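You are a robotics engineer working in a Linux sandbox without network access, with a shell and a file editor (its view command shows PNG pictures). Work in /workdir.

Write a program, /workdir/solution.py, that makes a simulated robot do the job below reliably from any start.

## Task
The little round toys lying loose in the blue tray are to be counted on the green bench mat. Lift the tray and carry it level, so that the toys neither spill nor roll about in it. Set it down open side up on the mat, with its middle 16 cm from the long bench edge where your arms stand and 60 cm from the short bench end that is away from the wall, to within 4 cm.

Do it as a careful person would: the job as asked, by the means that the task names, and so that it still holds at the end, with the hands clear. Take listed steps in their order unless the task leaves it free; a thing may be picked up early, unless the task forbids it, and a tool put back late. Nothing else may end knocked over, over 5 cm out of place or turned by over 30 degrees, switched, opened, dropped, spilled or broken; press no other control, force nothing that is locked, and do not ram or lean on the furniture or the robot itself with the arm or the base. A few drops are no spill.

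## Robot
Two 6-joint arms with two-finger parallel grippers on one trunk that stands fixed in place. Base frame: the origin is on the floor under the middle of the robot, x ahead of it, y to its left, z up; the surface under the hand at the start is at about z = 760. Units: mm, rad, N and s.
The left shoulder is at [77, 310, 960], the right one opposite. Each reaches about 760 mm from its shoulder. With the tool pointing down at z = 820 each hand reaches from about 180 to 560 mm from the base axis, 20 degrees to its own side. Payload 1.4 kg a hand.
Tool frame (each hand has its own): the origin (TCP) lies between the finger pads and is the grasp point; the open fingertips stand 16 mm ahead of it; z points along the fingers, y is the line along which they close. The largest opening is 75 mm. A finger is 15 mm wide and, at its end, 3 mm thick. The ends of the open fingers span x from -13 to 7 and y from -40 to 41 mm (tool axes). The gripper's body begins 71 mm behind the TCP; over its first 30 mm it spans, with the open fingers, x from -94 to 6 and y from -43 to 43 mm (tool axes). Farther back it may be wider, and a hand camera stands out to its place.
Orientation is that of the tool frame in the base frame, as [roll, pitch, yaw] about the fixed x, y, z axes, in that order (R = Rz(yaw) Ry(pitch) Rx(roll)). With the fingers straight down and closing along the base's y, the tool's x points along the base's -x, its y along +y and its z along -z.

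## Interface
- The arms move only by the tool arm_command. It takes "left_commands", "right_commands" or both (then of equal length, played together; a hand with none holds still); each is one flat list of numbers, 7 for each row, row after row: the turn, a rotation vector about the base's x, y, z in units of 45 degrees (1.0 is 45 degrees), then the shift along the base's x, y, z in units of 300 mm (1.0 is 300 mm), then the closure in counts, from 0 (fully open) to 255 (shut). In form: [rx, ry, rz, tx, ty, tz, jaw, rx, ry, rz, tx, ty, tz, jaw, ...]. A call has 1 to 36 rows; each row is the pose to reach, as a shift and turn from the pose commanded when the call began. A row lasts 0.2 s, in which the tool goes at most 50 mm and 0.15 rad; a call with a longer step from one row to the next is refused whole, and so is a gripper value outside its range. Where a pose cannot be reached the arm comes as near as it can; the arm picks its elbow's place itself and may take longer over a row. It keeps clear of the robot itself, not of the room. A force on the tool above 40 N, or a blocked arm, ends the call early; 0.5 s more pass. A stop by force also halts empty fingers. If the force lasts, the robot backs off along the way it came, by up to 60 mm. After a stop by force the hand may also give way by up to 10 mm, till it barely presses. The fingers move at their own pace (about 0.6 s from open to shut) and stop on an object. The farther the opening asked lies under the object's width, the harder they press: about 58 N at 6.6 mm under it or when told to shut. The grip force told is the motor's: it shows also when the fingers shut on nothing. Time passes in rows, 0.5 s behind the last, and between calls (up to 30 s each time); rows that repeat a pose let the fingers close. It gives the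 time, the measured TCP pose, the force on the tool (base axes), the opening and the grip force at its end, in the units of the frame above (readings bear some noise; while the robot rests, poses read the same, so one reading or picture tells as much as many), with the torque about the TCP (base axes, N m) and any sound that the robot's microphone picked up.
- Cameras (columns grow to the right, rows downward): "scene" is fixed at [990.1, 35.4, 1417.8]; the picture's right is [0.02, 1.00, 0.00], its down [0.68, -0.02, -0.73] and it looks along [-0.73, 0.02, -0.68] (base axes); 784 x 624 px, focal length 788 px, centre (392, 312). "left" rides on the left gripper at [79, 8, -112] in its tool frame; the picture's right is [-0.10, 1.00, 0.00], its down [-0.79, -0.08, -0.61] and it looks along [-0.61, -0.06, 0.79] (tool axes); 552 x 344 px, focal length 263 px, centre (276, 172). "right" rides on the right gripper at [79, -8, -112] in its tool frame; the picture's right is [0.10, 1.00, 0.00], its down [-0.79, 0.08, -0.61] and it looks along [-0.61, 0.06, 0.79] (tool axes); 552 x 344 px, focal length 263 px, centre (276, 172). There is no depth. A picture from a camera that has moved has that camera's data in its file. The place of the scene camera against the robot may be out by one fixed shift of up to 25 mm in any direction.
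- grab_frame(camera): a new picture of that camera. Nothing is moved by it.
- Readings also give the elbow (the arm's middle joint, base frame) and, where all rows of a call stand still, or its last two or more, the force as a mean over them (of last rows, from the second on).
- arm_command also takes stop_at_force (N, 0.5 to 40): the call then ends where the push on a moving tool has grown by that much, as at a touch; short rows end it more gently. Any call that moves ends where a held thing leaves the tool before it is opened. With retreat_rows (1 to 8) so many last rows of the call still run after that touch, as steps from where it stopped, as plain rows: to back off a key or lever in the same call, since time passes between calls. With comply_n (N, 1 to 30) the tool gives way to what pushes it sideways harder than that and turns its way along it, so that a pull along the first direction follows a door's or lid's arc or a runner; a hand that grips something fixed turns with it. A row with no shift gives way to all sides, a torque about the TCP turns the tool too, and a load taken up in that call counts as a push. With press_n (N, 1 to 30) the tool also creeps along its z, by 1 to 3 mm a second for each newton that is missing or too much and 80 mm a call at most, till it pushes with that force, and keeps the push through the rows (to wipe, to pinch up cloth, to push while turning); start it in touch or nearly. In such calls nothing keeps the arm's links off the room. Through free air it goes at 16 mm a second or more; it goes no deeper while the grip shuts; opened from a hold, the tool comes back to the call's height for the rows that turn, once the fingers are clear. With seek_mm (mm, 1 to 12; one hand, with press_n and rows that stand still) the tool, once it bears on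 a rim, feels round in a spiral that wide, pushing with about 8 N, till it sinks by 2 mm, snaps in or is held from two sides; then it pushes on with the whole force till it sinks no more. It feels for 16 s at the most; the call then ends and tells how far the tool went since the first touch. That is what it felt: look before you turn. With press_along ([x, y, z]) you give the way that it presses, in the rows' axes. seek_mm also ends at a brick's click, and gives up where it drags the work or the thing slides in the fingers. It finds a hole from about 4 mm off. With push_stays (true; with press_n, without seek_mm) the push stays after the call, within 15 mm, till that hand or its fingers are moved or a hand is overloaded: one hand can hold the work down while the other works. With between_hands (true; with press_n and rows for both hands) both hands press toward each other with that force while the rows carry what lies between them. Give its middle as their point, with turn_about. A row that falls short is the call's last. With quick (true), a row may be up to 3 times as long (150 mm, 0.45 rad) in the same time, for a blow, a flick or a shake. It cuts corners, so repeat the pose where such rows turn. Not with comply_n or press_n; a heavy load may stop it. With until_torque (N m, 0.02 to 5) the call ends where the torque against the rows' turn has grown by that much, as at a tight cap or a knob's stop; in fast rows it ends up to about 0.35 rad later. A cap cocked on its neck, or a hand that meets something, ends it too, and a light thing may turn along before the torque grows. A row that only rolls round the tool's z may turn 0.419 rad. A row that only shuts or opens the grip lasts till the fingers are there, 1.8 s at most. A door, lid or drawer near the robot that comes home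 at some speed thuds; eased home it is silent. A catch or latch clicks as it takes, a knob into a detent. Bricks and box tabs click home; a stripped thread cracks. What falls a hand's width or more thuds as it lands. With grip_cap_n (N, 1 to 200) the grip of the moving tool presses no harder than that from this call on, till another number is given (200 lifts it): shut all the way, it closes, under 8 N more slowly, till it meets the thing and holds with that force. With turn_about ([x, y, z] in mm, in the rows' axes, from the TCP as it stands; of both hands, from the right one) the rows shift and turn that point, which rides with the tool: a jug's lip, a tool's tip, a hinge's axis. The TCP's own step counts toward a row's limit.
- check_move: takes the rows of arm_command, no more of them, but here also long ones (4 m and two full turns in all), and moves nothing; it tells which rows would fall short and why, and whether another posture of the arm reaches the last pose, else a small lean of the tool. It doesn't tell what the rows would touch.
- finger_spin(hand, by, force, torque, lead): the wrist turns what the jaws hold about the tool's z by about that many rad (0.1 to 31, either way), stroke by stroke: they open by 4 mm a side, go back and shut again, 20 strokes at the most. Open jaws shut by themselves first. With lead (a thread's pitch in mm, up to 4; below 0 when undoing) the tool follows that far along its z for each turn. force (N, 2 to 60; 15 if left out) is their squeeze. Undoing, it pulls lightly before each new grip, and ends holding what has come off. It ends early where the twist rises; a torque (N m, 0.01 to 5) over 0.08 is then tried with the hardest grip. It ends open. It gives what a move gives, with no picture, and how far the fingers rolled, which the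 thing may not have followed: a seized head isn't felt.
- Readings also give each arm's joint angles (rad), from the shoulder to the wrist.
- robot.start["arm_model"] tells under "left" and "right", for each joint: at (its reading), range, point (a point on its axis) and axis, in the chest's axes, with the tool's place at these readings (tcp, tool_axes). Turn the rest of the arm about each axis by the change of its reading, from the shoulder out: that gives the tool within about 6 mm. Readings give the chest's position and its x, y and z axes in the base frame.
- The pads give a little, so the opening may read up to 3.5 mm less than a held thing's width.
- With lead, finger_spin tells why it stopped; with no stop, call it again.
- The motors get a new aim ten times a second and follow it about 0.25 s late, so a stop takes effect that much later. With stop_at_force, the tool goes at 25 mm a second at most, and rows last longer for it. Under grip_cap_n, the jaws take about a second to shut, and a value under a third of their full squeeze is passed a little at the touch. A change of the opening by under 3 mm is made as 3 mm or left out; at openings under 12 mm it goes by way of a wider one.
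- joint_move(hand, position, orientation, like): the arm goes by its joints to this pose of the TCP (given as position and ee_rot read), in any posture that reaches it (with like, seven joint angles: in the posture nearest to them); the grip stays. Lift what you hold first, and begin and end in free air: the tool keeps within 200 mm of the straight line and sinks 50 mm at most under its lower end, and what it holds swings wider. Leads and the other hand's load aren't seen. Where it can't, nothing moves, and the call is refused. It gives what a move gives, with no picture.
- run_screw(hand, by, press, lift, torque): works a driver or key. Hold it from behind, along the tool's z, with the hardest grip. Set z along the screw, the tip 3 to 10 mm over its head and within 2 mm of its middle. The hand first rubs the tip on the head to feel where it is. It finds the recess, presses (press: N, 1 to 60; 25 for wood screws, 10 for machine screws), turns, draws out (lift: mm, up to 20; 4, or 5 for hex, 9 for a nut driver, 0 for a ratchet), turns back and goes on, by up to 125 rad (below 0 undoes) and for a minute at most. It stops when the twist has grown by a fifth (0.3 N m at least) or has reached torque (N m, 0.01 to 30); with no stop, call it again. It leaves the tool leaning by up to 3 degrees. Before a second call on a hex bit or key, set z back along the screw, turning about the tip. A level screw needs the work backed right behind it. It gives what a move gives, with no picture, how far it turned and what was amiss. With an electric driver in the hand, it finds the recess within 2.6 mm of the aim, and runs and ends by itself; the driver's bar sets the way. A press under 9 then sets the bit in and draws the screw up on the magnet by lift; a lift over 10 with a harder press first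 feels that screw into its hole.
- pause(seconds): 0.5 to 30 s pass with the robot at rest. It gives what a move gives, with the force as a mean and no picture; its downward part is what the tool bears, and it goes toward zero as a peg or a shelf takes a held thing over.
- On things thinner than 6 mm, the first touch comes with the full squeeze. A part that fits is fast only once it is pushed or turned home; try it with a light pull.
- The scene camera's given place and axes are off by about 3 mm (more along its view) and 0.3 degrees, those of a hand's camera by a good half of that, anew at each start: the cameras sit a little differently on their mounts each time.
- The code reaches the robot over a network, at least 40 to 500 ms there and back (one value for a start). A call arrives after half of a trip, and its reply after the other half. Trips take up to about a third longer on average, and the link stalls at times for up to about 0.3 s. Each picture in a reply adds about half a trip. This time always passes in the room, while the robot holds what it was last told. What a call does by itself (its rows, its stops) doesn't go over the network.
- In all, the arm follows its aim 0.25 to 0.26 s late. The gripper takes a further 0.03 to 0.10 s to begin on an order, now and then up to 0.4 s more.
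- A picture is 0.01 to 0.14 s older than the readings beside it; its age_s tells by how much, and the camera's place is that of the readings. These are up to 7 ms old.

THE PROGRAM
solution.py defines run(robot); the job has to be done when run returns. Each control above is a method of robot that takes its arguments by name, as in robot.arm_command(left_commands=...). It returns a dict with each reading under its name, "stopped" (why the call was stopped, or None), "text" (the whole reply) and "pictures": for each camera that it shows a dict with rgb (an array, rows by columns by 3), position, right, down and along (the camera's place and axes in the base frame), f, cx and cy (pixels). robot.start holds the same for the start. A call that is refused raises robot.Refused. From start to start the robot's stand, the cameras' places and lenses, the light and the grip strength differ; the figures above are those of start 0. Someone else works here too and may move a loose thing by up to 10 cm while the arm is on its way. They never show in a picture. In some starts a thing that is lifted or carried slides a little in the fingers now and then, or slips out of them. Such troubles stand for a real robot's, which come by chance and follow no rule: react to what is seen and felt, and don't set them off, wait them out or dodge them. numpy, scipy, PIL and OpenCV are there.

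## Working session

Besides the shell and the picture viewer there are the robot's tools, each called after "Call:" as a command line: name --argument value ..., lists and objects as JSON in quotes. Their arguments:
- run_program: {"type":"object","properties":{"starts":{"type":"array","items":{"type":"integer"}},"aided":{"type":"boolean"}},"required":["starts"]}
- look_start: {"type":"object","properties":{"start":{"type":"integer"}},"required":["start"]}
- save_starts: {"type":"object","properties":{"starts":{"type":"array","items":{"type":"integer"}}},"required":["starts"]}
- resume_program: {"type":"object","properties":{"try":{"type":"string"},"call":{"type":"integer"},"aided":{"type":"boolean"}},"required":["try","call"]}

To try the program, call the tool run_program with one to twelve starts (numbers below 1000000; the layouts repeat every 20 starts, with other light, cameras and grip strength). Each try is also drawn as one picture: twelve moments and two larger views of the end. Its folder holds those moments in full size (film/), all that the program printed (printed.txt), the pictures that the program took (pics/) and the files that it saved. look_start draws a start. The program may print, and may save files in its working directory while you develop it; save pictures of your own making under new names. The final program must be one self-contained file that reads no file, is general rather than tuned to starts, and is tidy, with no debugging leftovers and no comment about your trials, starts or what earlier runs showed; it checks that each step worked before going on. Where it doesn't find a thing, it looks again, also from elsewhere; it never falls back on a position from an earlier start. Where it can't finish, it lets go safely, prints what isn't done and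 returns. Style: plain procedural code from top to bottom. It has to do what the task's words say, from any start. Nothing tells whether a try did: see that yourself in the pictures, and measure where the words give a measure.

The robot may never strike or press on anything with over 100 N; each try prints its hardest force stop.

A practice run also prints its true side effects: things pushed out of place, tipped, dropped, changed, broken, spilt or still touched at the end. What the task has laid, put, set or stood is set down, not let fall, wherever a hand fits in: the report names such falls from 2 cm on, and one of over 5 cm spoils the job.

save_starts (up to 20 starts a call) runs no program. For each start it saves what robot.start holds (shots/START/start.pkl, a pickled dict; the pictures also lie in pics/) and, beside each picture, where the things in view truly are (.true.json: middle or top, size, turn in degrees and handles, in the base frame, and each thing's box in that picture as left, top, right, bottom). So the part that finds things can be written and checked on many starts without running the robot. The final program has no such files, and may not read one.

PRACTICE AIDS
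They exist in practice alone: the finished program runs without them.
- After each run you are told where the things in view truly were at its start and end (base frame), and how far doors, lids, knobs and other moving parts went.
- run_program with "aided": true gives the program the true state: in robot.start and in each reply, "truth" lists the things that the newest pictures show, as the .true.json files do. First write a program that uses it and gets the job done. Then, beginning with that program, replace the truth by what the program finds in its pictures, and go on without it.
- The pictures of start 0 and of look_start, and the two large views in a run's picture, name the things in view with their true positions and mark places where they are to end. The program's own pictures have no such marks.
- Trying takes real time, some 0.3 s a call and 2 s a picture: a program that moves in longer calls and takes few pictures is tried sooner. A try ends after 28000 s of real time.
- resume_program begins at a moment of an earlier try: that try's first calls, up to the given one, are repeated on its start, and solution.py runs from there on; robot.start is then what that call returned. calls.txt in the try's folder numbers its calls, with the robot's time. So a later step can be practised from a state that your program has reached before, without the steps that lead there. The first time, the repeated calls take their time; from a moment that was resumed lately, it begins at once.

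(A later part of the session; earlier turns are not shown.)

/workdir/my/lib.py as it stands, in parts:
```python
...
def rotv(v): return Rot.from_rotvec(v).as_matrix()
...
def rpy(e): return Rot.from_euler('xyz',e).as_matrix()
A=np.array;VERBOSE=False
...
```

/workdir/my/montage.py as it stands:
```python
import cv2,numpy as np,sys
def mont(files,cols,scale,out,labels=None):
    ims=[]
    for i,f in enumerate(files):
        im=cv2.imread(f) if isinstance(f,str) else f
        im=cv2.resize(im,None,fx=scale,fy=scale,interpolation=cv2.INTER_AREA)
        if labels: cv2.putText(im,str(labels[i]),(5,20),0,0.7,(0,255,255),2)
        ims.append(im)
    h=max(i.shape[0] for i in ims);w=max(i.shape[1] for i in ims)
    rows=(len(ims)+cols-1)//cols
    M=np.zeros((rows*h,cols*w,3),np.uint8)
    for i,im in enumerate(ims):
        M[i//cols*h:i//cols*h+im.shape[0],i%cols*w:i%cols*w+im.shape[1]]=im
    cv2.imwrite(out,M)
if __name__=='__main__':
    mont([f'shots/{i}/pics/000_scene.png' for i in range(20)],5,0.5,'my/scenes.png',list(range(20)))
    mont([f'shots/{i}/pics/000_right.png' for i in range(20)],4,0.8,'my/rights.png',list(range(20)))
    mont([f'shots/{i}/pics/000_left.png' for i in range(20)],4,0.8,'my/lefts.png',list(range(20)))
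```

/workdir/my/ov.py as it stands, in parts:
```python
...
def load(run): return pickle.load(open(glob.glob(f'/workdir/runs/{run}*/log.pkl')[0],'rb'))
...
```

Call:
run_program --starts '[0,1,2,3,4]' --aided true

```text
start 0: the program ran to its end; ended at 75 s after 48 calls; force stops 0; side effects: none; picture: runs/006_start0/film.png
truly, at the start (base frame, mm): parts tray middle [636.0, 99.0, 785.0], turned -45.0 degrees; bench top [594.0, -311.0, 760.0], turned -135.0 degrees; light pen plug middle [344.0, -343.0, 767.0], turned -45.0 degrees; light pen middle [305.0, -439.0, 767.0], turned -135.0 degrees; television mains cord middle [400.0, -501.0, 791.0]; television plug middle [675.0, -214.0, 857.0], turned -123.0 degrees; phono plug middle [489.0, -460.0, 765.0], turned 74.0 degrees; power meter middle [695.0, -183.0, 809.0], turned -123.0 degrees
truly, at the end (base frame, mm): parts tray middle [636.0, 99.0, 785.0], turned -45.0 degrees; bench top [594.0, -311.0, 760.0], turned -135.0 degrees; light pen cord middle [171.0, -535.0, 763.0]; light pen middle [305.0, -439.0, 767.0], turned -135.0 degrees; television remote one key middle [342.0, -561.0, 779.0], slid to -0.0 (shut 0.0, open 1.0); television remote four key middle [334.0, -573.0, 779.0], slid to -0.0 (shut 0.0, open 1.0); television remote seven key middle [327.0, -585.0, 779.0], slid to -0.0 (shut 0.0, open 1.0); television remote power key middle [351.0, -549.0, 779.0], slid to -0.0 (shut 0.0, open 1.0); light pen plug middle [344.0, -343.0, 767.0], turned -45.0 degrees; television remote aspect key middle [310.0, -614.0, 779.0], slid to -0.0 (shut 0.0, open 1.0); television remote left key middle [302.0, -628.0, 779.0], slid to -0.0 (shut 0.0, open 1.0); television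 remote two key middle [355.0, -569.0, 779.0], slid to -0.0 (shut 0.0, open 1.0); television remote five key middle [347.0, -581.0, 779.0], slid to -0.0 (shut 0.0, open 1.0); television remote eight key middle [340.0, -593.0, 779.0], slid to -0.0 (shut 0.0, open 1.0); television remote quieter key middle [293.0, -642.0, 779.0], slid to -0.0 (shut 0.0, open 1.0); television remote zero key middle [333.0, -605.0, 779.0], slid to -0.0 (shut 0.0, open 1.0)
truly, parts that move: meter reset key slides from 0 (shut) to 1 (open) mm: -0 at the start, -0 to -0 on the way, -0 at the end; meter mode key slides from 0 (shut) to 1 (open) mm: -0 at the start, -0 to -0 on the way, -0 at the end; television remote power key slides from 0 (shut) to 1 (open) mm: -0 at the start, -0 to -0 on the way, -0 at the end; television remote one key slides from 0 (shut) to 1 (open) mm: -0 at the start, -0 to -0 on the way, -0 at the end; television remote four key slides from 0 (shut) to 1 (open) mm: -0 at the start, -0 to -0 on the way, -0 at the end; television remote two key slides from 0 (shut) to 1 (open) mm: -0 at the start, -0 to -0 on the way, -0 at the end; television remote source key slides from 0 (shut) to 1 (open) mm: -0 at the start, -0 to -0 on the way, -0 at the end; television remote seven key slides from 0 (shut) to 1 (open) mm: -0 at the start, -0 to -0 on the way, -0 at the end

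start 1: the program ran to its end; ended at 63 s after 48 calls; force stops 0; side effects: none; picture: runs/006_start1/film.png
truly, at the start (base frame, mm): parts tray middle [566.0, 170.0, 785.0], turned -45.0 degrees; bench top [523.0, -240.0, 760.0], turned -135.0 degrees; light pen plug middle [274.0, -272.0, 767.0], turned -45.0 degrees; television plug middle [605.0, -143.0, 857.0], turned -123.0 degrees; power meter middle [624.0, -112.0, 809.0], turned -123.0 degrees; meter reset key middle [644.0, -118.0, 840.0], slid to -0.0 (shut 0.0, open 1.0); light pen middle [234.0, -368.0, 767.0], turned -135.0 degrees; meter mode key middle [657.0, -98.0, 840.0], slid to -0.0 (shut 0.0, open 1.0); phono plug middle [418.0, -389.0, 765.0], turned 74.0 degrees; television mains cord middle [329.0, -430.0, 791.0]; power adapter middle [673.0, -31.0, 811.0], turned -123.0 degrees; toy blob middle [580.0, 127.0, 777.0], turned -135.0 degrees; console reset button middle [508.0, -402.0, 831.0], slid to -0.0 (shut 0.0, open 3.0); console power switch middle [540.0, -403.0, 832.0], slid to 12.0 (shut 0.0, open 12.0); gamepad plug middle [627.0, -296.0, 791.0], turned 179.0 degrees; power board middle [685.0, -19.0, 777.0], turned -123.0 degrees
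truly, at the end (base frame, mm): parts tray middle [566.0, 170.0, 785.0], turned -45.0 degrees; bench top [523.0, -240.0, 760.0], turned -135.0 degrees; light pen cord middle [100.0, -464.0, 763.0]; television remote seven key middle [257.0, -514.0, 779.0], slid to -0.0 (shut 0.0, open 1.0); television remote four key middle [264.0, -502.0, 779.0], slid to -0.0 (shut 0.0, open 1.0); television remote one key middle [271.0, -490.0, 779.0], slid to -0.0 (shut 0.0, open 1.0); television remote aspect key middle [239.0, -543.0, 779.0], slid to -0.0 (shut 0.0, open 1.0); light pen middle [234.0, -368.0, 767.0], turned -135.0 degrees; television remote left key middle [231.0, -557.0, 779.0], slid to -0.0 (shut 0.0, open 1.0); television remote power key middle [281.0, -478.0, 779.0], slid to -0.0 (shut 0.0, open 1.0); television remote eight key middle [270.0, -522.0, 779.0], slid to -0.0 (shut 0.0, open 1.0); television remote quieter key middle [223.0, -571.0, 779.0], slid to -0.0 (shut 0.0, open 1.0); television remote zero key middle [262.0, -534.0, 779.0], slid to -0.0 (shut 0.0, open 1.0); television remote five key middle [277.0, -510.0, 779.0], slid to -0.0 (shut 0.0, open 1.0); television remote two key middle [284.0, -498.0, 779.0], slid to -0.0 (shut 0.0, open 1.0); television remote up key middle [252.0, -551.0, 779.0], slid to -0.0 (shut 0.0, open 1.0)
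truly, parts that move: meter reset key slides from 0 (shut) to 1 (open) mm: -0 at the start, -0 to -0 on the way, -0 at the end; meter mode key slides from 0 (shut) to 1 (open) mm: -0 at the start, -0 to -0 on the way, -0 at the end; console reset button slides from 0 (shut) to 3 (open) mm: -0 at the start, -0 to -0 on the way, -0 at the end; console power switch slides from 0 (shut) to 12 (open) mm: 12 at the start, 12 to 12 on the way, 12 at the end; television remote power key slides from 0 (shut) to 1 (open) mm: -0 at the start, -0 to -0 on the way, -0 at the end; television remote one key slides from 0 (shut) to 1 (open) mm: -0 at the start, -0 to -0 on the way, -0 at the end; television remote source key slides from 0 (shut) to 1 (open) mm: -0 at the start, -0 to -0 on the way, -0 at the end; television remote two key slides from 0 (shut) to 1 (open) mm: -0 at the start, -0 to -0 on the way, -0 at the end

start 2: the program ran to its end; ended at 60 s after 48 calls; force stops 0; side effects: none; picture: runs/006_start2/film.png
truly, at the start (base frame, mm): parts tray middle [601.0, 134.0, 785.0], turned -45.0 degrees; light pen plug middle [309.0, -308.0, 767.0], turned -45.0 degrees; light pen middle [270.0, -404.0, 767.0], turned -135.0 degrees; television mains cord middle [364.0, -466.0, 791.0]; power meter middle [660.0, -148.0, 809.0], turned -123.0 degrees; phono plug middle [453.0, -425.0, 765.0], turned 74.0 degrees; console reset button middle [544.0, -437.0, 831.0], slid to -0.0 (shut 0.0, open 3.0); toy blob middle [615.0, 92.0, 777.0], turned -135.0 degrees; console power switch middle [576.0, -438.0, 832.0], slid to 12.0 (shut 0.0, open 12.0); power adapter middle [708.0, -66.0, 811.0], turned -123.0 degrees
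truly, at the end (base frame, mm): parts tray middle [601.0, 134.0, 785.0], turned -45.0 degrees; bench top [559.0, -276.0, 760.0], turned -135.0 degrees; light pen cord middle [136.0, -499.0, 763.0]; television remote seven key middle [292.0, -550.0, 779.0], slid to -0.0 (shut 0.0, open 1.0); television remote four key middle [299.0, -538.0, 779.0], slid to -0.0 (shut 0.0, open 1.0); television remote one key middle [306.0, -526.0, 779.0], slid to -0.0 (shut 0.0, open 1.0); television remote aspect key middle [275.0, -579.0, 779.0], slid to -0.0 (shut 0.0, open 1.0); television remote power key middle [316.0, -514.0, 779.0], slid to -0.0 (shut 0.0, open 1.0); television remote left key middle [266.0, -593.0, 779.0], slid to -0.0 (shut 0.0, open 1.0); television remote quieter key middle [258.0, -606.0, 779.0], slid to -0.0 (shut 0.0, open 1.0); television remote eight key middle [305.0, -557.0, 779.0], slid to -0.0 (shut 0.0, open 1.0); television remote five key middle [312.0, -545.0, 779.0], slid to -0.0 (shut 0.0, open 1.0); television remote zero key middle [298.0, -569.0, 779.0], slid to -0.0 (shut 0.0, open 1.0); television remote two key middle [319.0, -533.0, 779.0], slid to -0.0 (shut 0.0, open 1.0); television remote up key middle [287.0, -587.0, 779.0], slid to -0.0 (shut 0.0, open 1.0); television remote menu key middle [249.0, -624.0, 779.0], slid to -0.0 (shut 0.0, open 1.0)
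truly, parts that move: console reset button slides from 0 (shut) to 3 (open) mm: -0 at the start, -0 to -0 on the way, -0 at the end; console power switch slides from 0 (shut) to 12 (open) mm: 12 at the start, 12 to 12 on the way, 12 at the end; meter reset key slides from 0 (shut) to 1 (open) mm: -0 at the start, -0 to -0 on the way, -0 at the end; meter mode key slides from 0 (shut) to 1 (open) mm: -0 at the start, -0 to -0 on the way, -0 at the end; television remote power key slides from 0 (shut) to 1 (open) mm: -0 at the start, -0 to -0 on the way, -0 at the end; television remote one key slides from 0 (shut) to 1 (open) mm: -0 at the start, -0 to -0 on the way, -0 at the end; television remote four key slides from 0 (shut) to 1 (open) mm: -0 at the start, -0 to -0 on the way, -0 at the end; television remote two key slides from 0 (shut) to 1 (open) mm: -0 at the start, -0 to -0 on the way, -0 at the end

start 3: the program ran to its end; ended at 60 s after 48 calls; force stops 0; side effects: none; picture: runs/006_start3/film.png
truly, at the start (base frame, mm): parts tray middle [636.0, 99.0, 785.0], turned -45.0 degrees; bench top [594.0, -311.0, 760.0], turned -135.0 degrees; light pen plug middle [344.0, -343.0, 767.0], turned -45.0 degrees; toy blob middle [622.0, 141.0, 777.0], turned -135.0 degrees; light pen middle [305.0, -439.0, 767.0], turned -135.0 degrees; toy blob middle [651.0, 57.0, 777.0], turned -135.0 degrees; television mains cord middle [400.0, -501.0, 791.0]; television plug middle [675.0, -214.0, 857.0], turned -123.0 degrees; phono plug middle [489.0, -460.0, 765.0], turned 74.0 degrees
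truly, at the end (base frame, mm): parts tray middle [636.0, 99.0, 785.0], turned -45.0 degrees; bench top [594.0, -311.0, 760.0], turned -135.0 degrees; light pen cord middle [171.0, -535.0, 763.0]; light pen middle [305.0, -439.0, 767.0], turned -135.0 degrees; television remote four key middle [334.0, -573.0, 779.0], slid to -0.0 (shut 0.0, open 1.0); television remote seven key middle [327.0, -585.0, 779.0], slid to -0.0 (shut 0.0, open 1.0); television remote one key middle [342.0, -561.0, 779.0], slid to -0.0 (shut 0.0, open 1.0); television remote power key middle [351.0, -549.0, 779.0], slid to -0.0 (shut 0.0, open 1.0); television remote aspect key middle [310.0, -614.0, 779.0], slid to -0.0 (shut 0.0, open 1.0); television remote left key middle [302.0, -628.0, 779.0], slid to -0.0 (shut 0.0, open 1.0); television remote quieter key middle [293.0, -642.0, 779.0], slid to -0.0 (shut 0.0, open 1.0); television remote five key middle [347.0, -581.0, 779.0], slid to -0.0 (shut 0.0, open 1.0); television remote eight key middle [340.0, -593.0, 779.0], slid to -0.0 (shut 0.0, open 1.0); television remote two key middle [355.0, -569.0, 779.0], slid to -0.0 (shut 0.0, open 1.0); television remote zero key middle [333.0, -605.0, 779.0], slid to -0.0 (shut 0.0, open 1.0); television remote up key middle [323.0, -622.0, 779.0], slid to -0.0 (shut 0.0, open 1.0)
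truly, parts that move: meter reset key slides from 0 (shut) to 1 (open) mm: -0 at the start, -0 to -0 on the way, -0 at the end; meter mode key slides from 0 (shut) to 1 (open) mm: -0 at the start, -0 to -0 on the way, -0 at the end; console reset button slides from 0 (shut) to 3 (open) mm: -0 at the start, -0 to -0 on the way, -0 at the end; television remote one key slides from 0 (shut) to 1 (open) mm: -0 at the start, -0 to -0 on the way, -0 at the end; television remote source key slides from 0 (shut) to 1 (open) mm: -0 at the start, -0 to -0 on the way, -0 at the end; television remote six key slides from 0 (shut) to 1 (open) mm: -0 at the start, -0 to -0 on the way, -0 at the end; television remote right key slides from 0 (shut) to 1 (open) mm: -0 at the start, -0 to -0 on the way, -0 at the end; television remote louder key slides from 0 (shut) to 1 (open) mm: -0 at the start, -0 to -0 on the way, -0 at the end

start 4: the program ran to its end; ended at 78 s after 48 calls; force stops 0; side effects: none; picture: runs/006_start4/film.png
truly, at the start (base frame, mm): parts tray middle [566.0, 170.0, 785.0], turned -45.0 degrees; bench top [523.0, -240.0, 760.0], turned -135.0 degrees; light pen plug middle [274.0, -272.0, 767.0], turned -45.0 degrees; television plug middle [605.0, -143.0, 857.0], turned -123.0 degrees; light pen middle [234.0, -368.0, 767.0], turned -135.0 degrees; phono plug middle [418.0, -389.0, 765.0], turned 74.0 degrees; television mains cord middle [329.0, -430.0, 791.0]; power meter middle [624.0, -112.0, 809.0], turned -123.0 degrees; meter reset key middle [644.0, -118.0, 840.0], slid to -0.0 (shut 0.0, open 1.0); console reset button middle [508.0, -402.0, 831.0], slid to -0.0 (shut 0.0, open 3.0); toy blob middle [552.0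, 212.0, 777.0], turned -135.0 degrees; meter mode key middle [657.0, -98.0, 840.0], slid to -0.0 (shut 0.0, open 1.0); console power switch middle [540.0, -403.0, 832.0], slid to 12.0 (shut 0.0, open 12.0); toy blob middle [580.0, 127.0, 777.0], turned -135.0 degrees; gamepad plug middle [627.0, -296.0, 791.0], turned 179.0 degrees; power adapter middle [673.0, -31.0, 811.0], turned -123.0 degrees
truly, at the end (base frame, mm): parts tray middle [566.0, 170.0, 785.0], turned -45.0 degrees; bench top [523.0, -240.0, 760.0], turned -135.0 degrees; light pen cord middle [100.0, -464.0, 763.0]; light pen middle [234.0, -368.0, 767.0], turned -135.0 degrees; television remote four key middle [264.0, -502.0, 779.0], slid to -0.0 (shut 0.0, open 1.0); television remote seven key middle [257.0, -514.0, 779.0], slid to -0.0 (shut 0.0, open 1.0); television remote one key middle [271.0, -490.0, 779.0], slid to -0.0 (shut 0.0, open 1.0); television remote power key middle [281.0, -478.0, 779.0], slid to -0.0 (shut 0.0, open 1.0); television remote aspect key middle [239.0, -543.0, 779.0], slid to -0.0 (shut 0.0, open 1.0); television remote left key middle [231.0, -557.0, 779.0], slid to -0.0 (shut 0.0, open 1.0); television remote five key middle [277.0, -510.0, 779.0], slid to -0.0 (shut 0.0, open 1.0); television remote eight key middle [270.0, -522.0, 779.0], slid to -0.0 (shut 0.0, open 1.0); television remote two key middle [284.0, -498.0, 779.0], slid to -0.0 (shut 0.0, open 1.0); television remote zero key middle [262.0, -534.0, 779.0], slid to -0.0 (shut 0.0, open 1.0); television remote quieter key middle [223.0, -571.0, 779.0], slid to -0.0 (shut 0.0, open 1.0); television remote up key middle [252.0, -551.0, 779.0], slid to -0.0 (shut 0.0, open 1.0)
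truly, parts that move: meter reset key slides from 0 (shut) to 1 (open) mm: -0 at the start, -0 to -0 on the way, -0 at the end; console reset button slides from 0 (shut) to 3 (open) mm: -0 at the start, -0 to -0 on the way, -0 at the end; meter mode key slides from 0 (shut) to 1 (open) mm: -0 at the start, -0 to -0 on the way, -0 at the end; console power switch slides from 0 (shut) to 12 (open) mm: 12 at the start, 12 to 12 on the way, 12 at the end; television remote power key slides from 0 (shut) to 1 (open) mm: -0 at the start, -0 to -0 on the way, -0 at the end; television remote one key slides from 0 (shut) to 1 (open) mm: -0 at the start, -0 to -0 on the way, -0 at the end; television remote source key slides from 0 (shut) to 1 (open) mm: -0 at the start, -0 to -0 on the way, -0 at the end; television remote two key slides from 0 (shut) to 1 (open) mm: -0 at the start, -0 to -0 on the way, -0 at the end
```

```bash
cd /workdir; cat > my/vis.py <<'E'
import sys;sys.path.insert(0,'/workdir/my')
from ov import *
from scipy.optimize import least_squares
from scipy.ndimage import map_coordinates
def masks(rgb):
    im=cv2.GaussianBlur(rgb.astype(np.float32),(0,0),1.0)+8
    hue=np.log(im[...,2]/im[...,1]);sat=np.log(im[...,1:].max(2)/im[...,0])
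    m0=(sat>0.4)&(abs(hue)<0.13)
    h0=np.median(hue[m0]) if m0.sum()>200 else 0
    bright=im[...,1:].max(2)>38
    mat=(sat>0.3)&(abs(hue-h0)<0.14)&bright
    blue=(sat>0.27)&(hue-h0>=0.14)&bright
    k=np.ones((3,3),np.uint8)
    return cv2.morphologyEx(mat.astype(np.uint8),cv2.MORPH_OPEN,k),cv2.morphologyEx(blue.astype(np.uint8),cv2.MORPH_OPEN,k)
def samp(im,P,order=1): return map_coordinates(im,[P[...,1],P[...,0]],order=order,mode='nearest')
def border(mask,rgb,step=2):
    """subpixel outline points, outward normals, colour inside and outside"""
    cs,_=cv2.findContours(mask,cv2.RETR_EXTERNAL,cv2.CHAIN_APPROX_NONE)
    P=[];N=[]
    for c in cs:
        c=c[:,0].astype(float)
        if len(c)<60: continue
        t=np.roll(c,-4,0)-np.roll(c,4,0);t/=np.linalg.norm(t,axis=1)[:,None]+1e-9
        P.append(c[::step]);N.append(np.c_[-t[:,1],t[:,0]][::step])
    if not P: return np.zeros((0,2)),np.zeros((0,2))
    P=np.vstack(P);N=np.vstack(N);H,W=mask.shape
    ok=(P>5).all(1)&(P[:,0]<W-6)&(P[:,1]<H-6);P=P[ok];N=N[ok]
    s=np.arange(-4,4.01,.5)+.5
    Q=P[:,None]+N[:,None]*s[None,:,None]
    im=cv2.GaussianBlur(rgb.astype(np.float32),(0,0),.7)
    return P,N,s,np.stack([samp(im[...,k],Q) for k in range(3)],-1)
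def refine(P,N,s,prof):
    a=prof[:,:3].mean(1);b=prof[:,-3:].mean(1)
    f=(prof-b[:,None])/((a-b)[:,None]+1e-6)
    return P+N*(s[0]+(f.clip(0,1).sum(1)-.5)*.5)[:,None]
def rays(p,P):
    r=p['along']+np.outer((P[:,0]+.5-p['cx'])/p['f'],p['right'])+np.outer((P[:,1]+.5-p['cy'])/p['f'],p['down'])
    return r/np.linalg.norm(r,axis=1)[:,None]
def tray_pts(p,near):
    mat,blue=masks(p['rgb'])
    n,lab,st,cen=cv2.connectedComponentsWithStats(blue)
    keep=np.zeros(n,bool)
    for i in range(1,n):
        r=rays(p,cen[i:i+1])[0]
        if st[i,4]>150 and r[2]<-.1:
            X=p['position']+r*(785-p['position'][2])/r[2]
            keep[i]=np.linalg.norm(X[:2]-near[:2])<260
    m=keep[lab].astype(np.uint8)
    if not m.any(): return np.zeros((0,2))
    P,N,s,prof=border(m,p['rgb'])
    ok=(samp(mat,P+N*4,0)>0)&(samp(mat,P+N*6,0)>0)&(samp(m,P-N*3,0)>0)
    g=prof[...,2]-prof[...,1]
    return refine(P,N,s,g)[ok]
def mat_pts(p):
    mat,blue=masks(p['rgb'])
    P,N,s,prof=border(mat,p['rgb'])
    ok=(samp(mat,P-N*4,0)>0)&(samp(mat,P+N*4,0)==0)&(samp(blue,P+N*4,0)==0)
    return refine(P,N,s,prof[...,1]-prof[...,0])[ok],N[ok]
def rrect(sx,sy,r):
    P=[]
    for k,(a,b) in enumerate([(1,1),(-1,1),(-1,-1),(1,-1)]):
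        t=np.linspace(0,np.pi/2,5)+k*np.pi/2
        P.append(np.c_[a*(sx/2-r)+r*np.cos(t),b*(sy/2-r)+r*np.sin(t)])
    return np.vstack(P)
DIM=[240,170,50,14,238,168,13,1]
def tray_model(d=DIM):
    return np.vstack([np.c_[rrect(d[0],d[1],d[3]),np.full(20,d[2])],np.c_[rrect(d[4],d[5],d[6]),np.full(20,d[7])]])
def sil(o,r,X):
    D=X-o;g=(D[:,:2]/-D[:,2:]).astype(np.float32)
    h=cv2.convexHull(g,returnPoints=False)[:,0];E=D[h]
    n=np.cross(E,np.roll(E,-1,0));n/=np.linalg.norm(n,axis=1)[:,None]+1e-12
    n*=-np.sign(n@D.mean(0))[:,None]
    return (r@n.T).max(1)
def line_res(o,r,p0,d,out):
    n=np.cross(p0-o,d);n/=np.linalg.norm(n)
    return r@n*np.sign(n@out)
E
cat > my/f1.py <<'E'
from vis import *
np.set_printoptions(precision=1,suppress=True,linewidth=200)
u=A([1,1,0])/2**.5;v=A([1,-1,0])/2**.5
def truthc(L):
    t=[t for t in L[0]['truth'] if t['name']=='parts tray'][0]['centre']
    k=round((t[0]-566)/35.36);return A([565.7+35.36*k,169.7-35.36*k,760])
def fit(r,c,dim=DIM,draw_=False):
    p=r['pictures'][r['cam']];tcp=A(r['reading'][r['cam']+'_position'])
    X=tray_model(dim)@A([u,-v,[0,0,1]])+c
    P=tray_pts(p,c);M,N=mat_pts(p)
    rt=rays(p,P);rm=rays(p,M);e0=c-170*v
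    def cam(x):
        R=rotv(np.radians(x[:3]));return tcp+R@(p['position']-tcp)+x[3:6],R
    sel=np.zeros(len(M),bool)
    def res(x):
        o,R=cam(x)
        return np.r_[263*sil(o,rt@R.T,X),263*line_res(o,rm[sel]@R.T,e0,u,-v)]
    x=np.zeros(6)
    if len(P)<40: return None
    for sc,gate,pt in [(8,0,3),(2,8,5),(.7,4,20),(.5,2,50)]:
        if gate:
            o,R=cam(x);sel=abs(263*line_res(o,rm@R.T,e0,u,-v))<gate
        def f(x):
            e=res(x);return np.r_[np.sign(e)*np.sqrt(np.log1p((e/sc)**2)),x[:3]/8,x[3:]/pt]
        s=least_squares(f,x);x=s.x
    e=res(x);C=np.linalg.inv(s.jac.T@s.jac)
    im=None
    if draw_:
        im=np.ascontiguousarray(p['rgb'][...,::-1])
        for q,k in zip(np.vstack([P,M[sel]]),e): cv2.circle(im,tuple((q*16).round().astype(int)),10,(0,255,255) if abs(k)<1 else (0,0,255),-1,cv2.LINE_AA,4)
    return dict(x=x,sd=np.sqrt(np.diag(C)),n=len(P),m=sel.sum(),e=np.median(abs(e)),im=im,rt=rt,rm=rm[sel],tcp=tcp,o=p['position'])
if __name__=='__main__':
  for run in sys.argv[1:]:
    L=load(run);c=truthc(L);ims=[]
    for k,r in enumerate(L[1:]):
        if not r['cam'] in('left','right'): continue
        f=fit(r,c,draw_=True)
        if f:
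            Rt=rpy(r['reading'][r['cam']+'_ee_rot'])
            print(k//2,r['cam'][0],f['x'],'tool',Rt.T@f['x'][:3],'sd',f['sd'],f['n'],f['m'],round(f['e'],2));ims.append(f['im'])
    mont(ims,4,.8,'/workdir/my/v.png')
E
cd my; python3 f1.py 006_start1
```

```text
0 r [ 2.6  1.1 -0.4 -6.7 -4.1 -0.2] tool [-2.  -1.1  1.7] sd [0.1 0.1 0.1 0.7 0.4 0.8] 157 103 0.12
1 r [ 2.9  0.6 -0.4 -8.2 -2.2  1.2] tool [-1.7 -1.9  1.5] sd [0.1 0.1 0.1 0.8 0.5 1.1] 149 100 0.12
2 r [ 3.2  0.3 -0.2 -7.7 -2.2  2.1] tool [-1.6 -2.4  1.4] sd [0.2 0.1 0.1 1.1 0.8 1.5] 129 91 0.13
3 r [ 3.4  0.  -0.7 -5.1 -5.5  2.7] tool [-2.9 -1.6  1. ] sd [0.1 0.1 0.1 0.9 0.5 1.2] 129 88 0.11
4 r [  2.6   1.3  -0.1 -10.   -1.7  -4.9] tool [-1.2 -1.8  1.9] sd [0.2 0.1 0.1 1.  0.5 1.2] 122 164 0.14
5 r [  2.5   4.    1.4  30.7 -11.   18.3] tool [-4.6  1.  -1.4] sd [0.4 0.8 0.6 8.  2.  4.5] 63 37 0.16
12 l [ 3.2 -1.6 -0.6 -3.2 -9.7 -4.7] tool [-3.  -0.4  2. ] sd [0.3 0.2 0.1 0.9 1.6 1.3] 160 132 0.15
13 l [ 1.2 -0.7 -1.8 -1.8  1.8 -0.3] tool [-0.6 -0.8  2. ] sd [0.2 0.2 0.  0.7 0.7 0.7] 210 114 0.12
14 l [ 0.9  1.6 -2.7 13.6  2.6  1.8] tool [1.7 1.7 2.2] sd [0.2 0.3 0.2 1.5 0.9 1. ] 172 125 0.16
15 l [ 1.2 -1.1 -1.7 -3.3  2.  -2.3] tool [-0.3 -1.3  1.9] sd [0.1 0.1 0.  0.5 0.5 0.5] 206 112 0.15
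16 l [ 1.6 -0.6 -1.6 -1.9  2.6 -0.9] tool [-0.5 -1.   2. ] sd [0.1 0.1 0.  0.3 0.2 0.3] 213 106 0.13
17 l [ 1.4 -0.1 -2.1 -2.7 -0.6 -0.2] tool [-0.5 -1.1  2.2] sd [0.1 0.1 0.  0.2 0.2 0.2] 321 94 0.12
18 l [ 1.5 -0.3 -1.9 -3.7 -0.  -1.7] tool [-0.4 -1.3  2.1] sd [0.1 0.1 0.  0.2 0.2 0.2] 252 96 0.14
19 l [ 1.7 -0.7 -1.9 -4.9 -2.6 -2.9] tool [-0.2 -1.6  2. ] sd [0.2 0.1 0.1 0.6 0.9 1.2] 110 99 0.1
20 l [  2.6  -2.   -1.9  -0.8   2.2 -13.2] tool [-1.7 -2.5  2.3] sd [0.3 0.2 0.  0.5 0.5 0.9] 79 136 0.09
21 l [ 1.5 -0.7 -1.5  1.5 -2.6  0. ] tool [-0.8  0.   2. ] sd [0.1 0.2 0.1 0.8 0.7 1.2] 162 117 0.14
22 l [ 3.  -1.8 -0.9 -3.  -9.3 -5.7] tool [-2.2 -1.5  2.5] sd [0.3 0.3 0.1 1.  1.3 1.6] 136 140 0.11
23 l [ 1.2 -1.5 -1.4 -1.   1.4 -5.8] tool [-0.9 -1.   1.9] sd [0.2 0.2 0.1 0.8 1.1 1.3] 163 127 0.23
```

View /workdir/my/v.png

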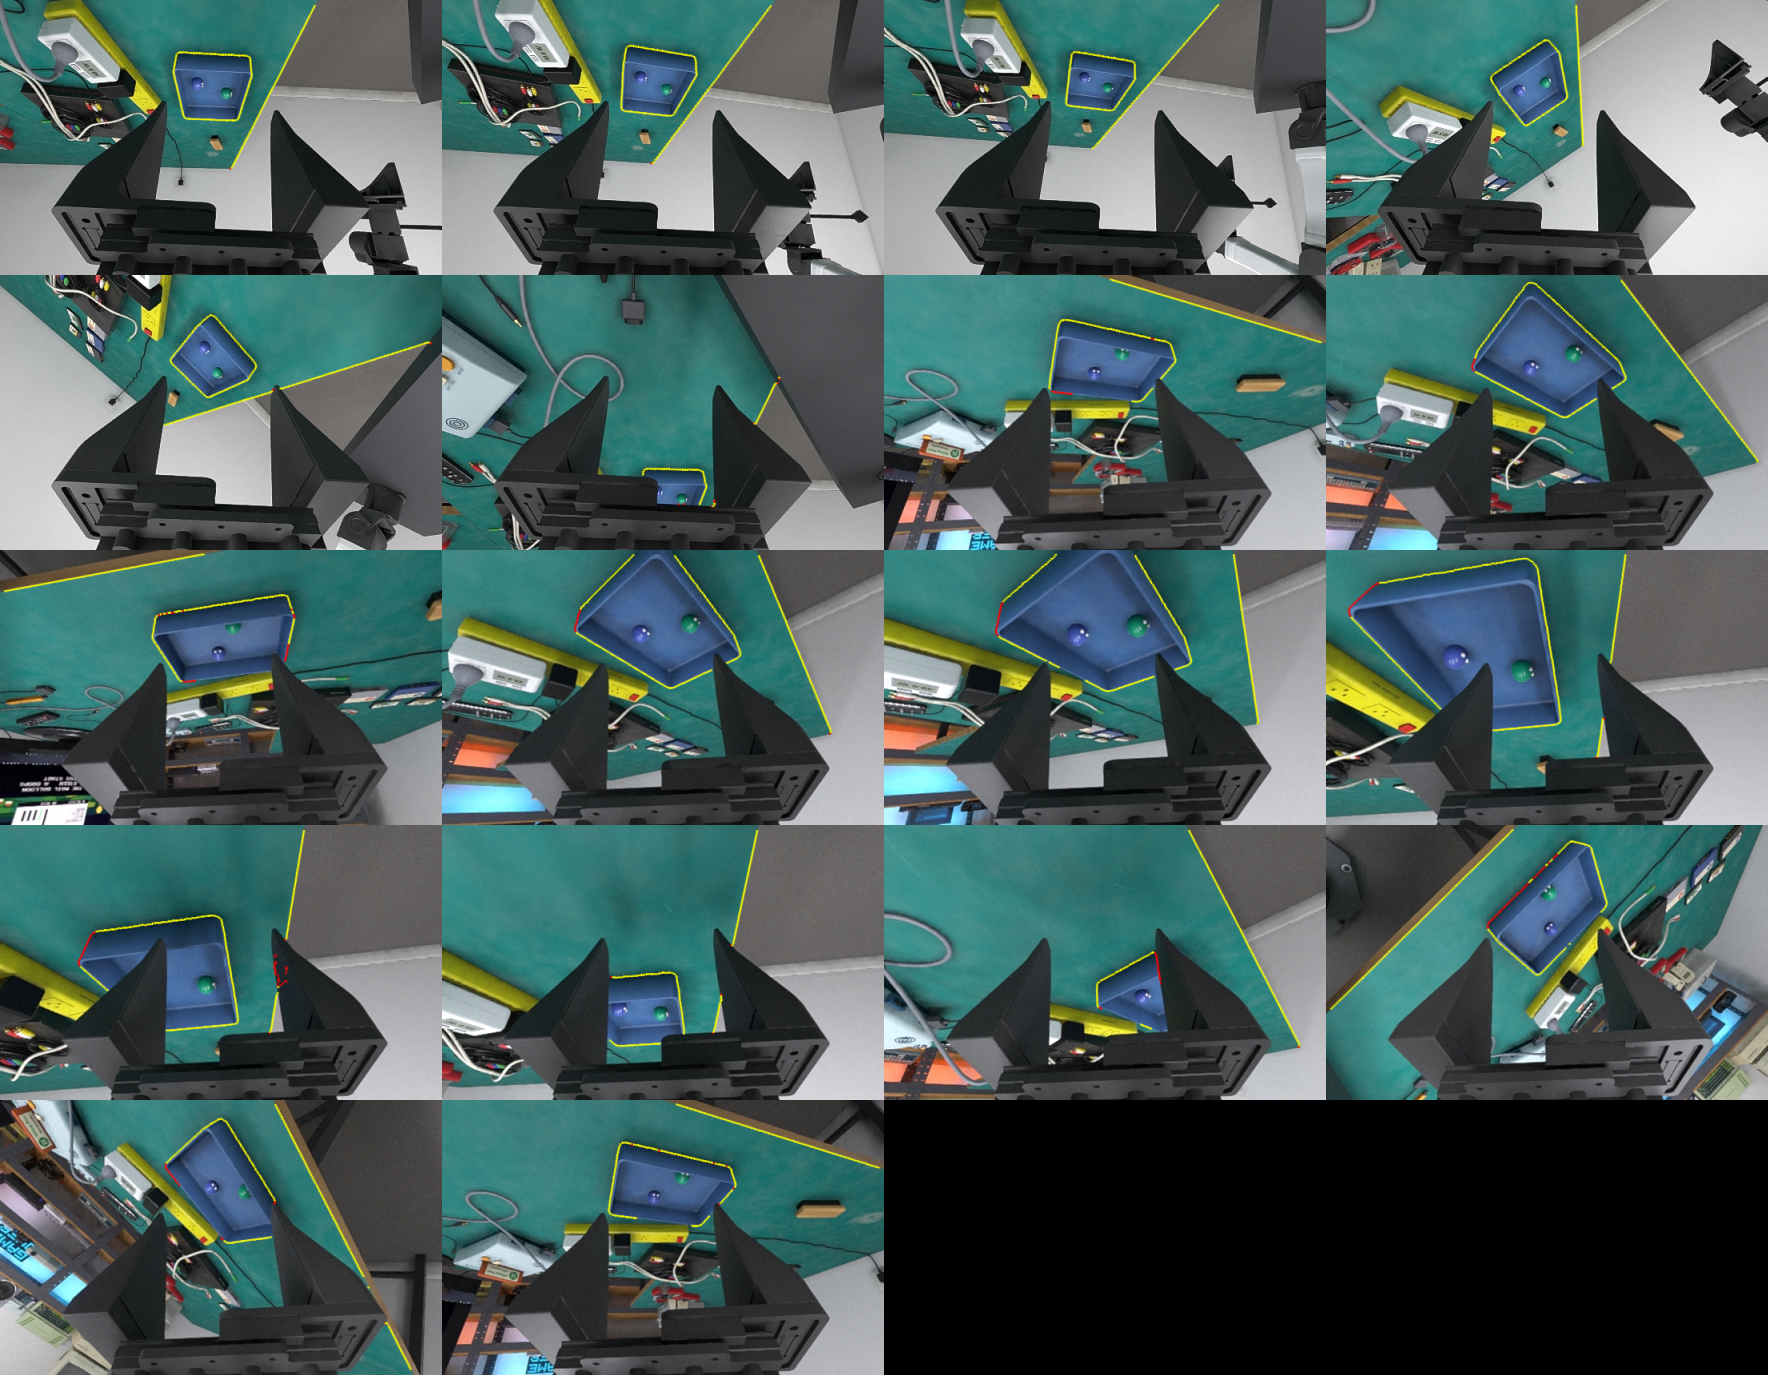

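```bash
cd /workdir/my; cat > f2.py <<'E'
from f1 import *
F=[]
for run in ['006_start%d'%i for i in range(5)]:
    L=load(run);c=truthc(L)
    for k,r in enumerate(L[1:]):
        if r['cam'] in('left','right') and k//2 in (0,3,4,12,13,14,15,16,17,18,21,22):
            f=fit(r,c)
            if f and f['m']>30: f['c']=c;F.append(f)
def res(f,x,g):
    R=rotv(np.radians(x[:3]));o=f['tcp']+R@(f['o']-f['tcp'])+x[3:6]
    X=tray_model(g[:8])@A([u,-v,[0,0,1]])+f['c']
    return np.r_[263*sil(o,f['rt']@R.T,X)+g[9],263*line_res(o,f['rm']@R.T,f['c']-g[8]*v,u,-v)+g[10]]
g=A(DIM+[170,0,0],float);g[4]=232;g[5]=162;g0=g.copy();ps=A([.3,.3,3,10,10,10,10,3,20,.5,.5])
for it in range(12):
    S=np.diag(1/ps**2);bb=-(g-g0)/ps**2;st=[];tot=[]
    for f in F:
        x=f['x'];e=res(f,x,g);w=1/(1+(e/(1. if it<4 else .4))**2)/.3**2;tot.append(abs(e))
        Jx=A([(res(f,x+d*1e-3,g)-e)/1e-3 for d in np.eye(6)]).T;Jg=A([(res(f,x,g+d*1e-2)-e)/1e-2 for d in np.eye(11)]).T
        pr=1/A([8,8,8,20,20,20.])**2
        Hxx=Jx.T@(w[:,None]*Jx)+np.diag(pr);Hxg=Jx.T@(w[:,None]*Jg);bx=-Jx.T@(w*e)-pr*x
        S+=Jg.T@(w[:,None]*Jg)-Hxg.T@np.linalg.solve(Hxx,Hxg);bb+=-Jg.T@(w*e)-Hxg.T@np.linalg.solve(Hxx,bx);st.append((Hxx,Hxg,bx))
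    S[0,0]+=1e6;S[1,1]+=0
    dg=np.linalg.solve(S,bb);g+=dg
    for f,(Hxx,Hxg,bx) in zip(F,st): f['x']=f['x']+np.linalg.solve(Hxx,bx-Hxg@dg)
    tot=np.concatenate(tot)
    if it%3==2: print(g.round(2).tolist(),np.median(tot),(tot>1).mean())
E
python3 f2.py; python3 -c "
from vis import *
L=load('006_start1');r=[x for x in L[1:] if x['cam']=='left'][5]
cv2.imwrite('v.png',cv2.resize(r['pictures']['left']['rgb'][:240,:360,::-1],None,fx=3,fy=3,interpolation=cv2.INTER_CUBIC))"
```

```text
[240.0, 169.56, 49.42, 13.74, 235.45, 166.75, 11.39, 5.35, 168.91, -0.16, 0.25] 0.07860765421130668 0.0061633281972265025
[240.0, 169.59, 49.52, 13.71, 235.41, 166.74, 11.16, 5.31, 168.89, -0.14, 0.23] 0.07661506521335286 0.0061633281972265025
[240.0, 169.6, 49.54, 13.71, 235.39, 166.73, 11.1, 5.3, 168.89, -0.14, 0.23] 0.07624529139513987 0.006218357913273168
[240.0, 169.6, 49.55, 13.71, 235.39, 166.73, 11.08, 5.29, 168.88, -0.13, 0.23] 0.07624426052983341 0.006218357913273168
```

View /workdir/my/v.png

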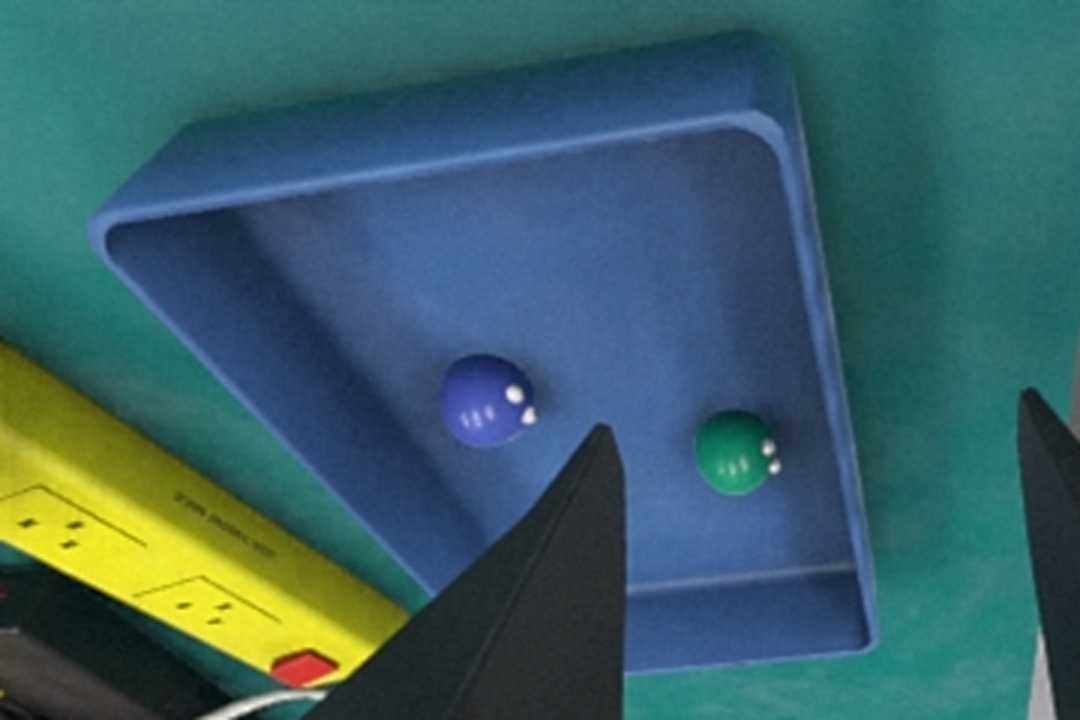

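```bash
cd /workdir/my; sed -i 's/^DIM=.*/DIM=[240,169.6,49.55,13.7,235.4,166.7,11,5.3]/; s/return (r@n.T).max(1)/return (r@n.T).max(1)-.13\/263/; s/return r@n\*np.sign(n@out)/return r@n*np.sign(n@out)+.23\/263/' vis.py; sed -i 's/e0=c-170\*v/e0=c-168.9*v/' f1.py; cat > f3.py <<'E'
from f1 import *
D={}
for run in ['006_start%d'%i for i in range(5)]:
    L=load(run);c=truthc(L);print(run)
    for k,r in enumerate(L[1:]):
        if r['cam'] in('left','right'):
            f=fit(r,c)
            if f and f['m']>30 and f['sd'][:3].max()<.5:
                h=r['cam'];Rt=rpy(r['reading'][h+'_ee_rot']);q=A(r['reading'][h+'_joint angles'])
                D.setdefault((run,h),[]).append(dict(k=k//2,x=f['x'],sd=f['sd'],Rt=Rt,q=q,M=L[0]['arm_model'][h]))
                if run[-1] in '13': print(k//2,h[0],f['x'],'tool',Rt.T@f['x'][:3],Rt.T@f['x'][3:],'q',np.degrees(q[J]).round())
pickle.dump(D,open('D.pkl','wb'))
E
python3 f3.py
```

```text
006_start0
006_start1
0 r [ 1.8  1.1 -0.2 -1.7  2.3  2.9] tool [-1.7 -0.4  1.2] [-1.8  2.9 -2.3] q [40. -4. 97. 57. 88. -3.]
1 r [ 2.1  0.7 -0.1 -2.5  4.2  4.6] tool [-1.5 -1.2  1. ] [-3.9  4.5 -3.1] q [ 28.  -4.  92.  63.  78. -21.]
2 r [ 2.4  0.3  0.1 -2.   4.9  5.9] tool [-1.4 -1.8  0.9] [-5.7  4.5 -3.2] q [ 16. -20. 107.  63.  69. -32.]
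3 r [ 2.5  0.2 -0.4  0.8  1.1  6.7] tool [-2.2 -1.   0.7] [-3.3  4.1 -4.4] q [12. -0. 93. 68. 55. -1.]
4 r [ 1.7  1.3  0.2 -4.9  4.6 -1.1] tool [-1.3 -1.2  1.1] [-3.9  5.6 -0.7] q [ 48. -18. 110.  51. 105. -38.]
12 l [ 1.6 -0.8 -1.5  3.7  0.6 -1.6] tool [-1.  -0.2  2. ] [-2.4  1.8  2.8] q [  7. -11. 104.  64.  85. -12.]
13 l [ 1.5 -0.2 -1.8  3.   0.9 -0.9] tool [-1.  -0.3  2.1] [-2.8  0.7  1.6] q [22. 19. 74. 73. 96. 26.]
14 l [ 1.4 -0.6 -1.7  3.8 -2.7  0.4] tool [-0.6  0.6  2.1] [-4.4  0.9  1.5] q [-10.  10.  91.  65.  69. -53.]
15 l [ 1.4 -0.6 -1.7  1.4  2.3 -2.9] tool [-0.6 -0.9  2. ] [-0.7  2.   3.3] q [ 25.  19.  82.  63. 102.  36.]
16 l [ 1.7 -0.2 -1.5  2.4  3.7 -1.5] tool [-0.7 -0.7  2.1] [-2.3  2.9  2.8] q [ 27.  21.  95.  43. 108.  39.]
17 l [ 1.2 -0.1 -2.1  0.1  1.4 -1.5] tool [-0.3 -0.9  2.2] [-0.7  0.9  1.7] q [ 19.  30.  85.  59. 101.  63.]
18 l [ 1.3 -0.1 -1.8  1.2  3.5 -2.3] tool [-0.4 -1.   2. ] [-2.6  1.6  3.1] q [ 32.  25.  96.  56. 104.  76.]
19 l [ 1.2 -0.4 -1.8  2.4  3.  -2.3] tool [-0.1 -1.2  1.8] [-3.1  0.5  3.2] q [ 50.  25.  98.  58. 105.  96.]
20 l [ 1.6 -0.7 -1.8  4.5  3.8 -3.9] tool [-1.  -1.   2.1] [-3.9  2.8  5.1] q [ 50.  21.  98.  55. 103.  60.]
21 l [ 2.  -0.4 -1.5  3.2 -5.8  1.4] tool [-0.8  0.5  2.3] [-6.7  1.3  0.3] q [ 24. -18. 119.  48. 107. -50.]
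22 l [ 1.3 -1.2 -1.7  1.3 -0.5 -3.1] tool [-0.7 -0.2  2.3] [-0.7  1.1  3.2] q [-17.   7.  94.  71.  56.  -1.]
23 l [ 1.4 -0.7 -1.5  3.7  0.7 -1.7] tool [-0.9 -0.2  2. ] [-2.3  1.9  2.8] q [  7. -10. 103.  64.  84. -12.]
006_start2
006_start3
0 r [ 3.6 -0.1 -4.2 -4.5  3.7  2.1] tool [-0.4 -2.1  5.1] [ 0.5  5.5 -2.7] q [37. -5. 97. 57. 92.  4.]
1 r [ 3.2 -0.3 -4.1 -4.8  3.5  1.5] tool [ 0.2 -2.3  4.6] [ 0.3  5.7 -2. ] q [ 25.  -3.  91.  62.  83. -14.]
2 r [ 2.8 -0.2 -3.8 -4.9  2.2  3.1] tool [ 0.7 -2.1  4.1] [-0.2  5.  -3.7] q [ 13. -19. 107.  61.  73. -25.]
3 r [ 2.   0.6 -3.6 -3.5  2.1  3.1] tool [-0.6 -1.9  3.7] [ 2.1  4.2 -2.1] q [ 9. -3. 96. 63. 58.  7.]
4 r [ 4.8 -0.5 -3.7 -5.9  1.8 -0.5] tool [ 0.7 -1.9  5.8] [-0.3  5.4 -2.9] q [ 45. -14. 107.  53. 109. -32.]
12 l [ 2.  -0.1 -1.7  2.6 -3.2 -4.7] tool [-0.8  0.8  2.4] [-0.9 -1.8  5.9] q [  9. -14. 105.  61.  82. -15.]
13 l [ 2.3  0.5 -1.9  3.2  1.2 -2.8] tool [-1.3  0.8  2.6] [-1.7  1.7  3.7] q [26. 17. 75. 67. 96. 16.]
14 l [ 1.5 -0.2 -1.6  1.8 -5.6 -0.7] tool [-0.2  0.9  1.9] [-4.  -2.6  3.4] q [-11.   8.  92.  62.  63. -53.]
15 l [ 1.9  0.5 -2.1  2.   3.4 -4.7] tool [-1.1  0.1  2.7] [-0.8  2.9  5.3] q [ 30.  49.  33.  81. 103.  40.]
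16 l [ 2.3  1.1 -1.9  3.3  5.3 -4.6] tool [-1.4  0.4  2.8] [-2.1  4.2  6.2] q [ 30.  46.  57.  58. 109.  43.]
17 l [ 1.4  1.  -2.3  0.6  2.2 -2.9] tool [-1.1 -0.2  2.6] [-1.3  1.2  3.2] q [ 24.  57.  38.  79. 101.  67.]
18 l [ 1.6  1.2 -2.   2.9  5.5 -4.1] tool [-1.4 -0.4  2.4] [-4.7  1.9  5.5] q [ 35.  49.  57.  72. 104.  79.]
19 l [ 1.8  0.6 -2.1  4.7  6.6 -5. ] tool [-1.2 -0.8  2.4] [-6.5  1.4  6.9] q [ 49.  49.  60.  72. 104.  94.]
20 l [ 2.6  0.5 -2.1  6.1  6.4 -6. ] tool [-2.  -0.   2.7] [-5.4  5.1  7.8] q [ 49.  45.  61.  67. 103.  59.]
21 l [ 2.9  0.3 -1.5  3.5 -5.3 -2.7] tool [-0.1  1.2  3. ] [-5.2 -0.8  4.5] q [ 25. -23. 122.  43. 105. -52.]
22 l [ 1.  -0.7 -1.8  2.2 -4.2 -2.6] tool [-0.4  0.6  2.1] [-0.6 -1.8  5.1] q [-17.   6.  94.  70.  50.  -5.]
23 l [ 1.9 -0.1 -1.5  2.8 -1.9 -5.1] tool [-0.8  0.8  2.1] [-0.4 -0.5  6. ] q [  8. -14. 105.  61.  81. -15.]
006_start4
```

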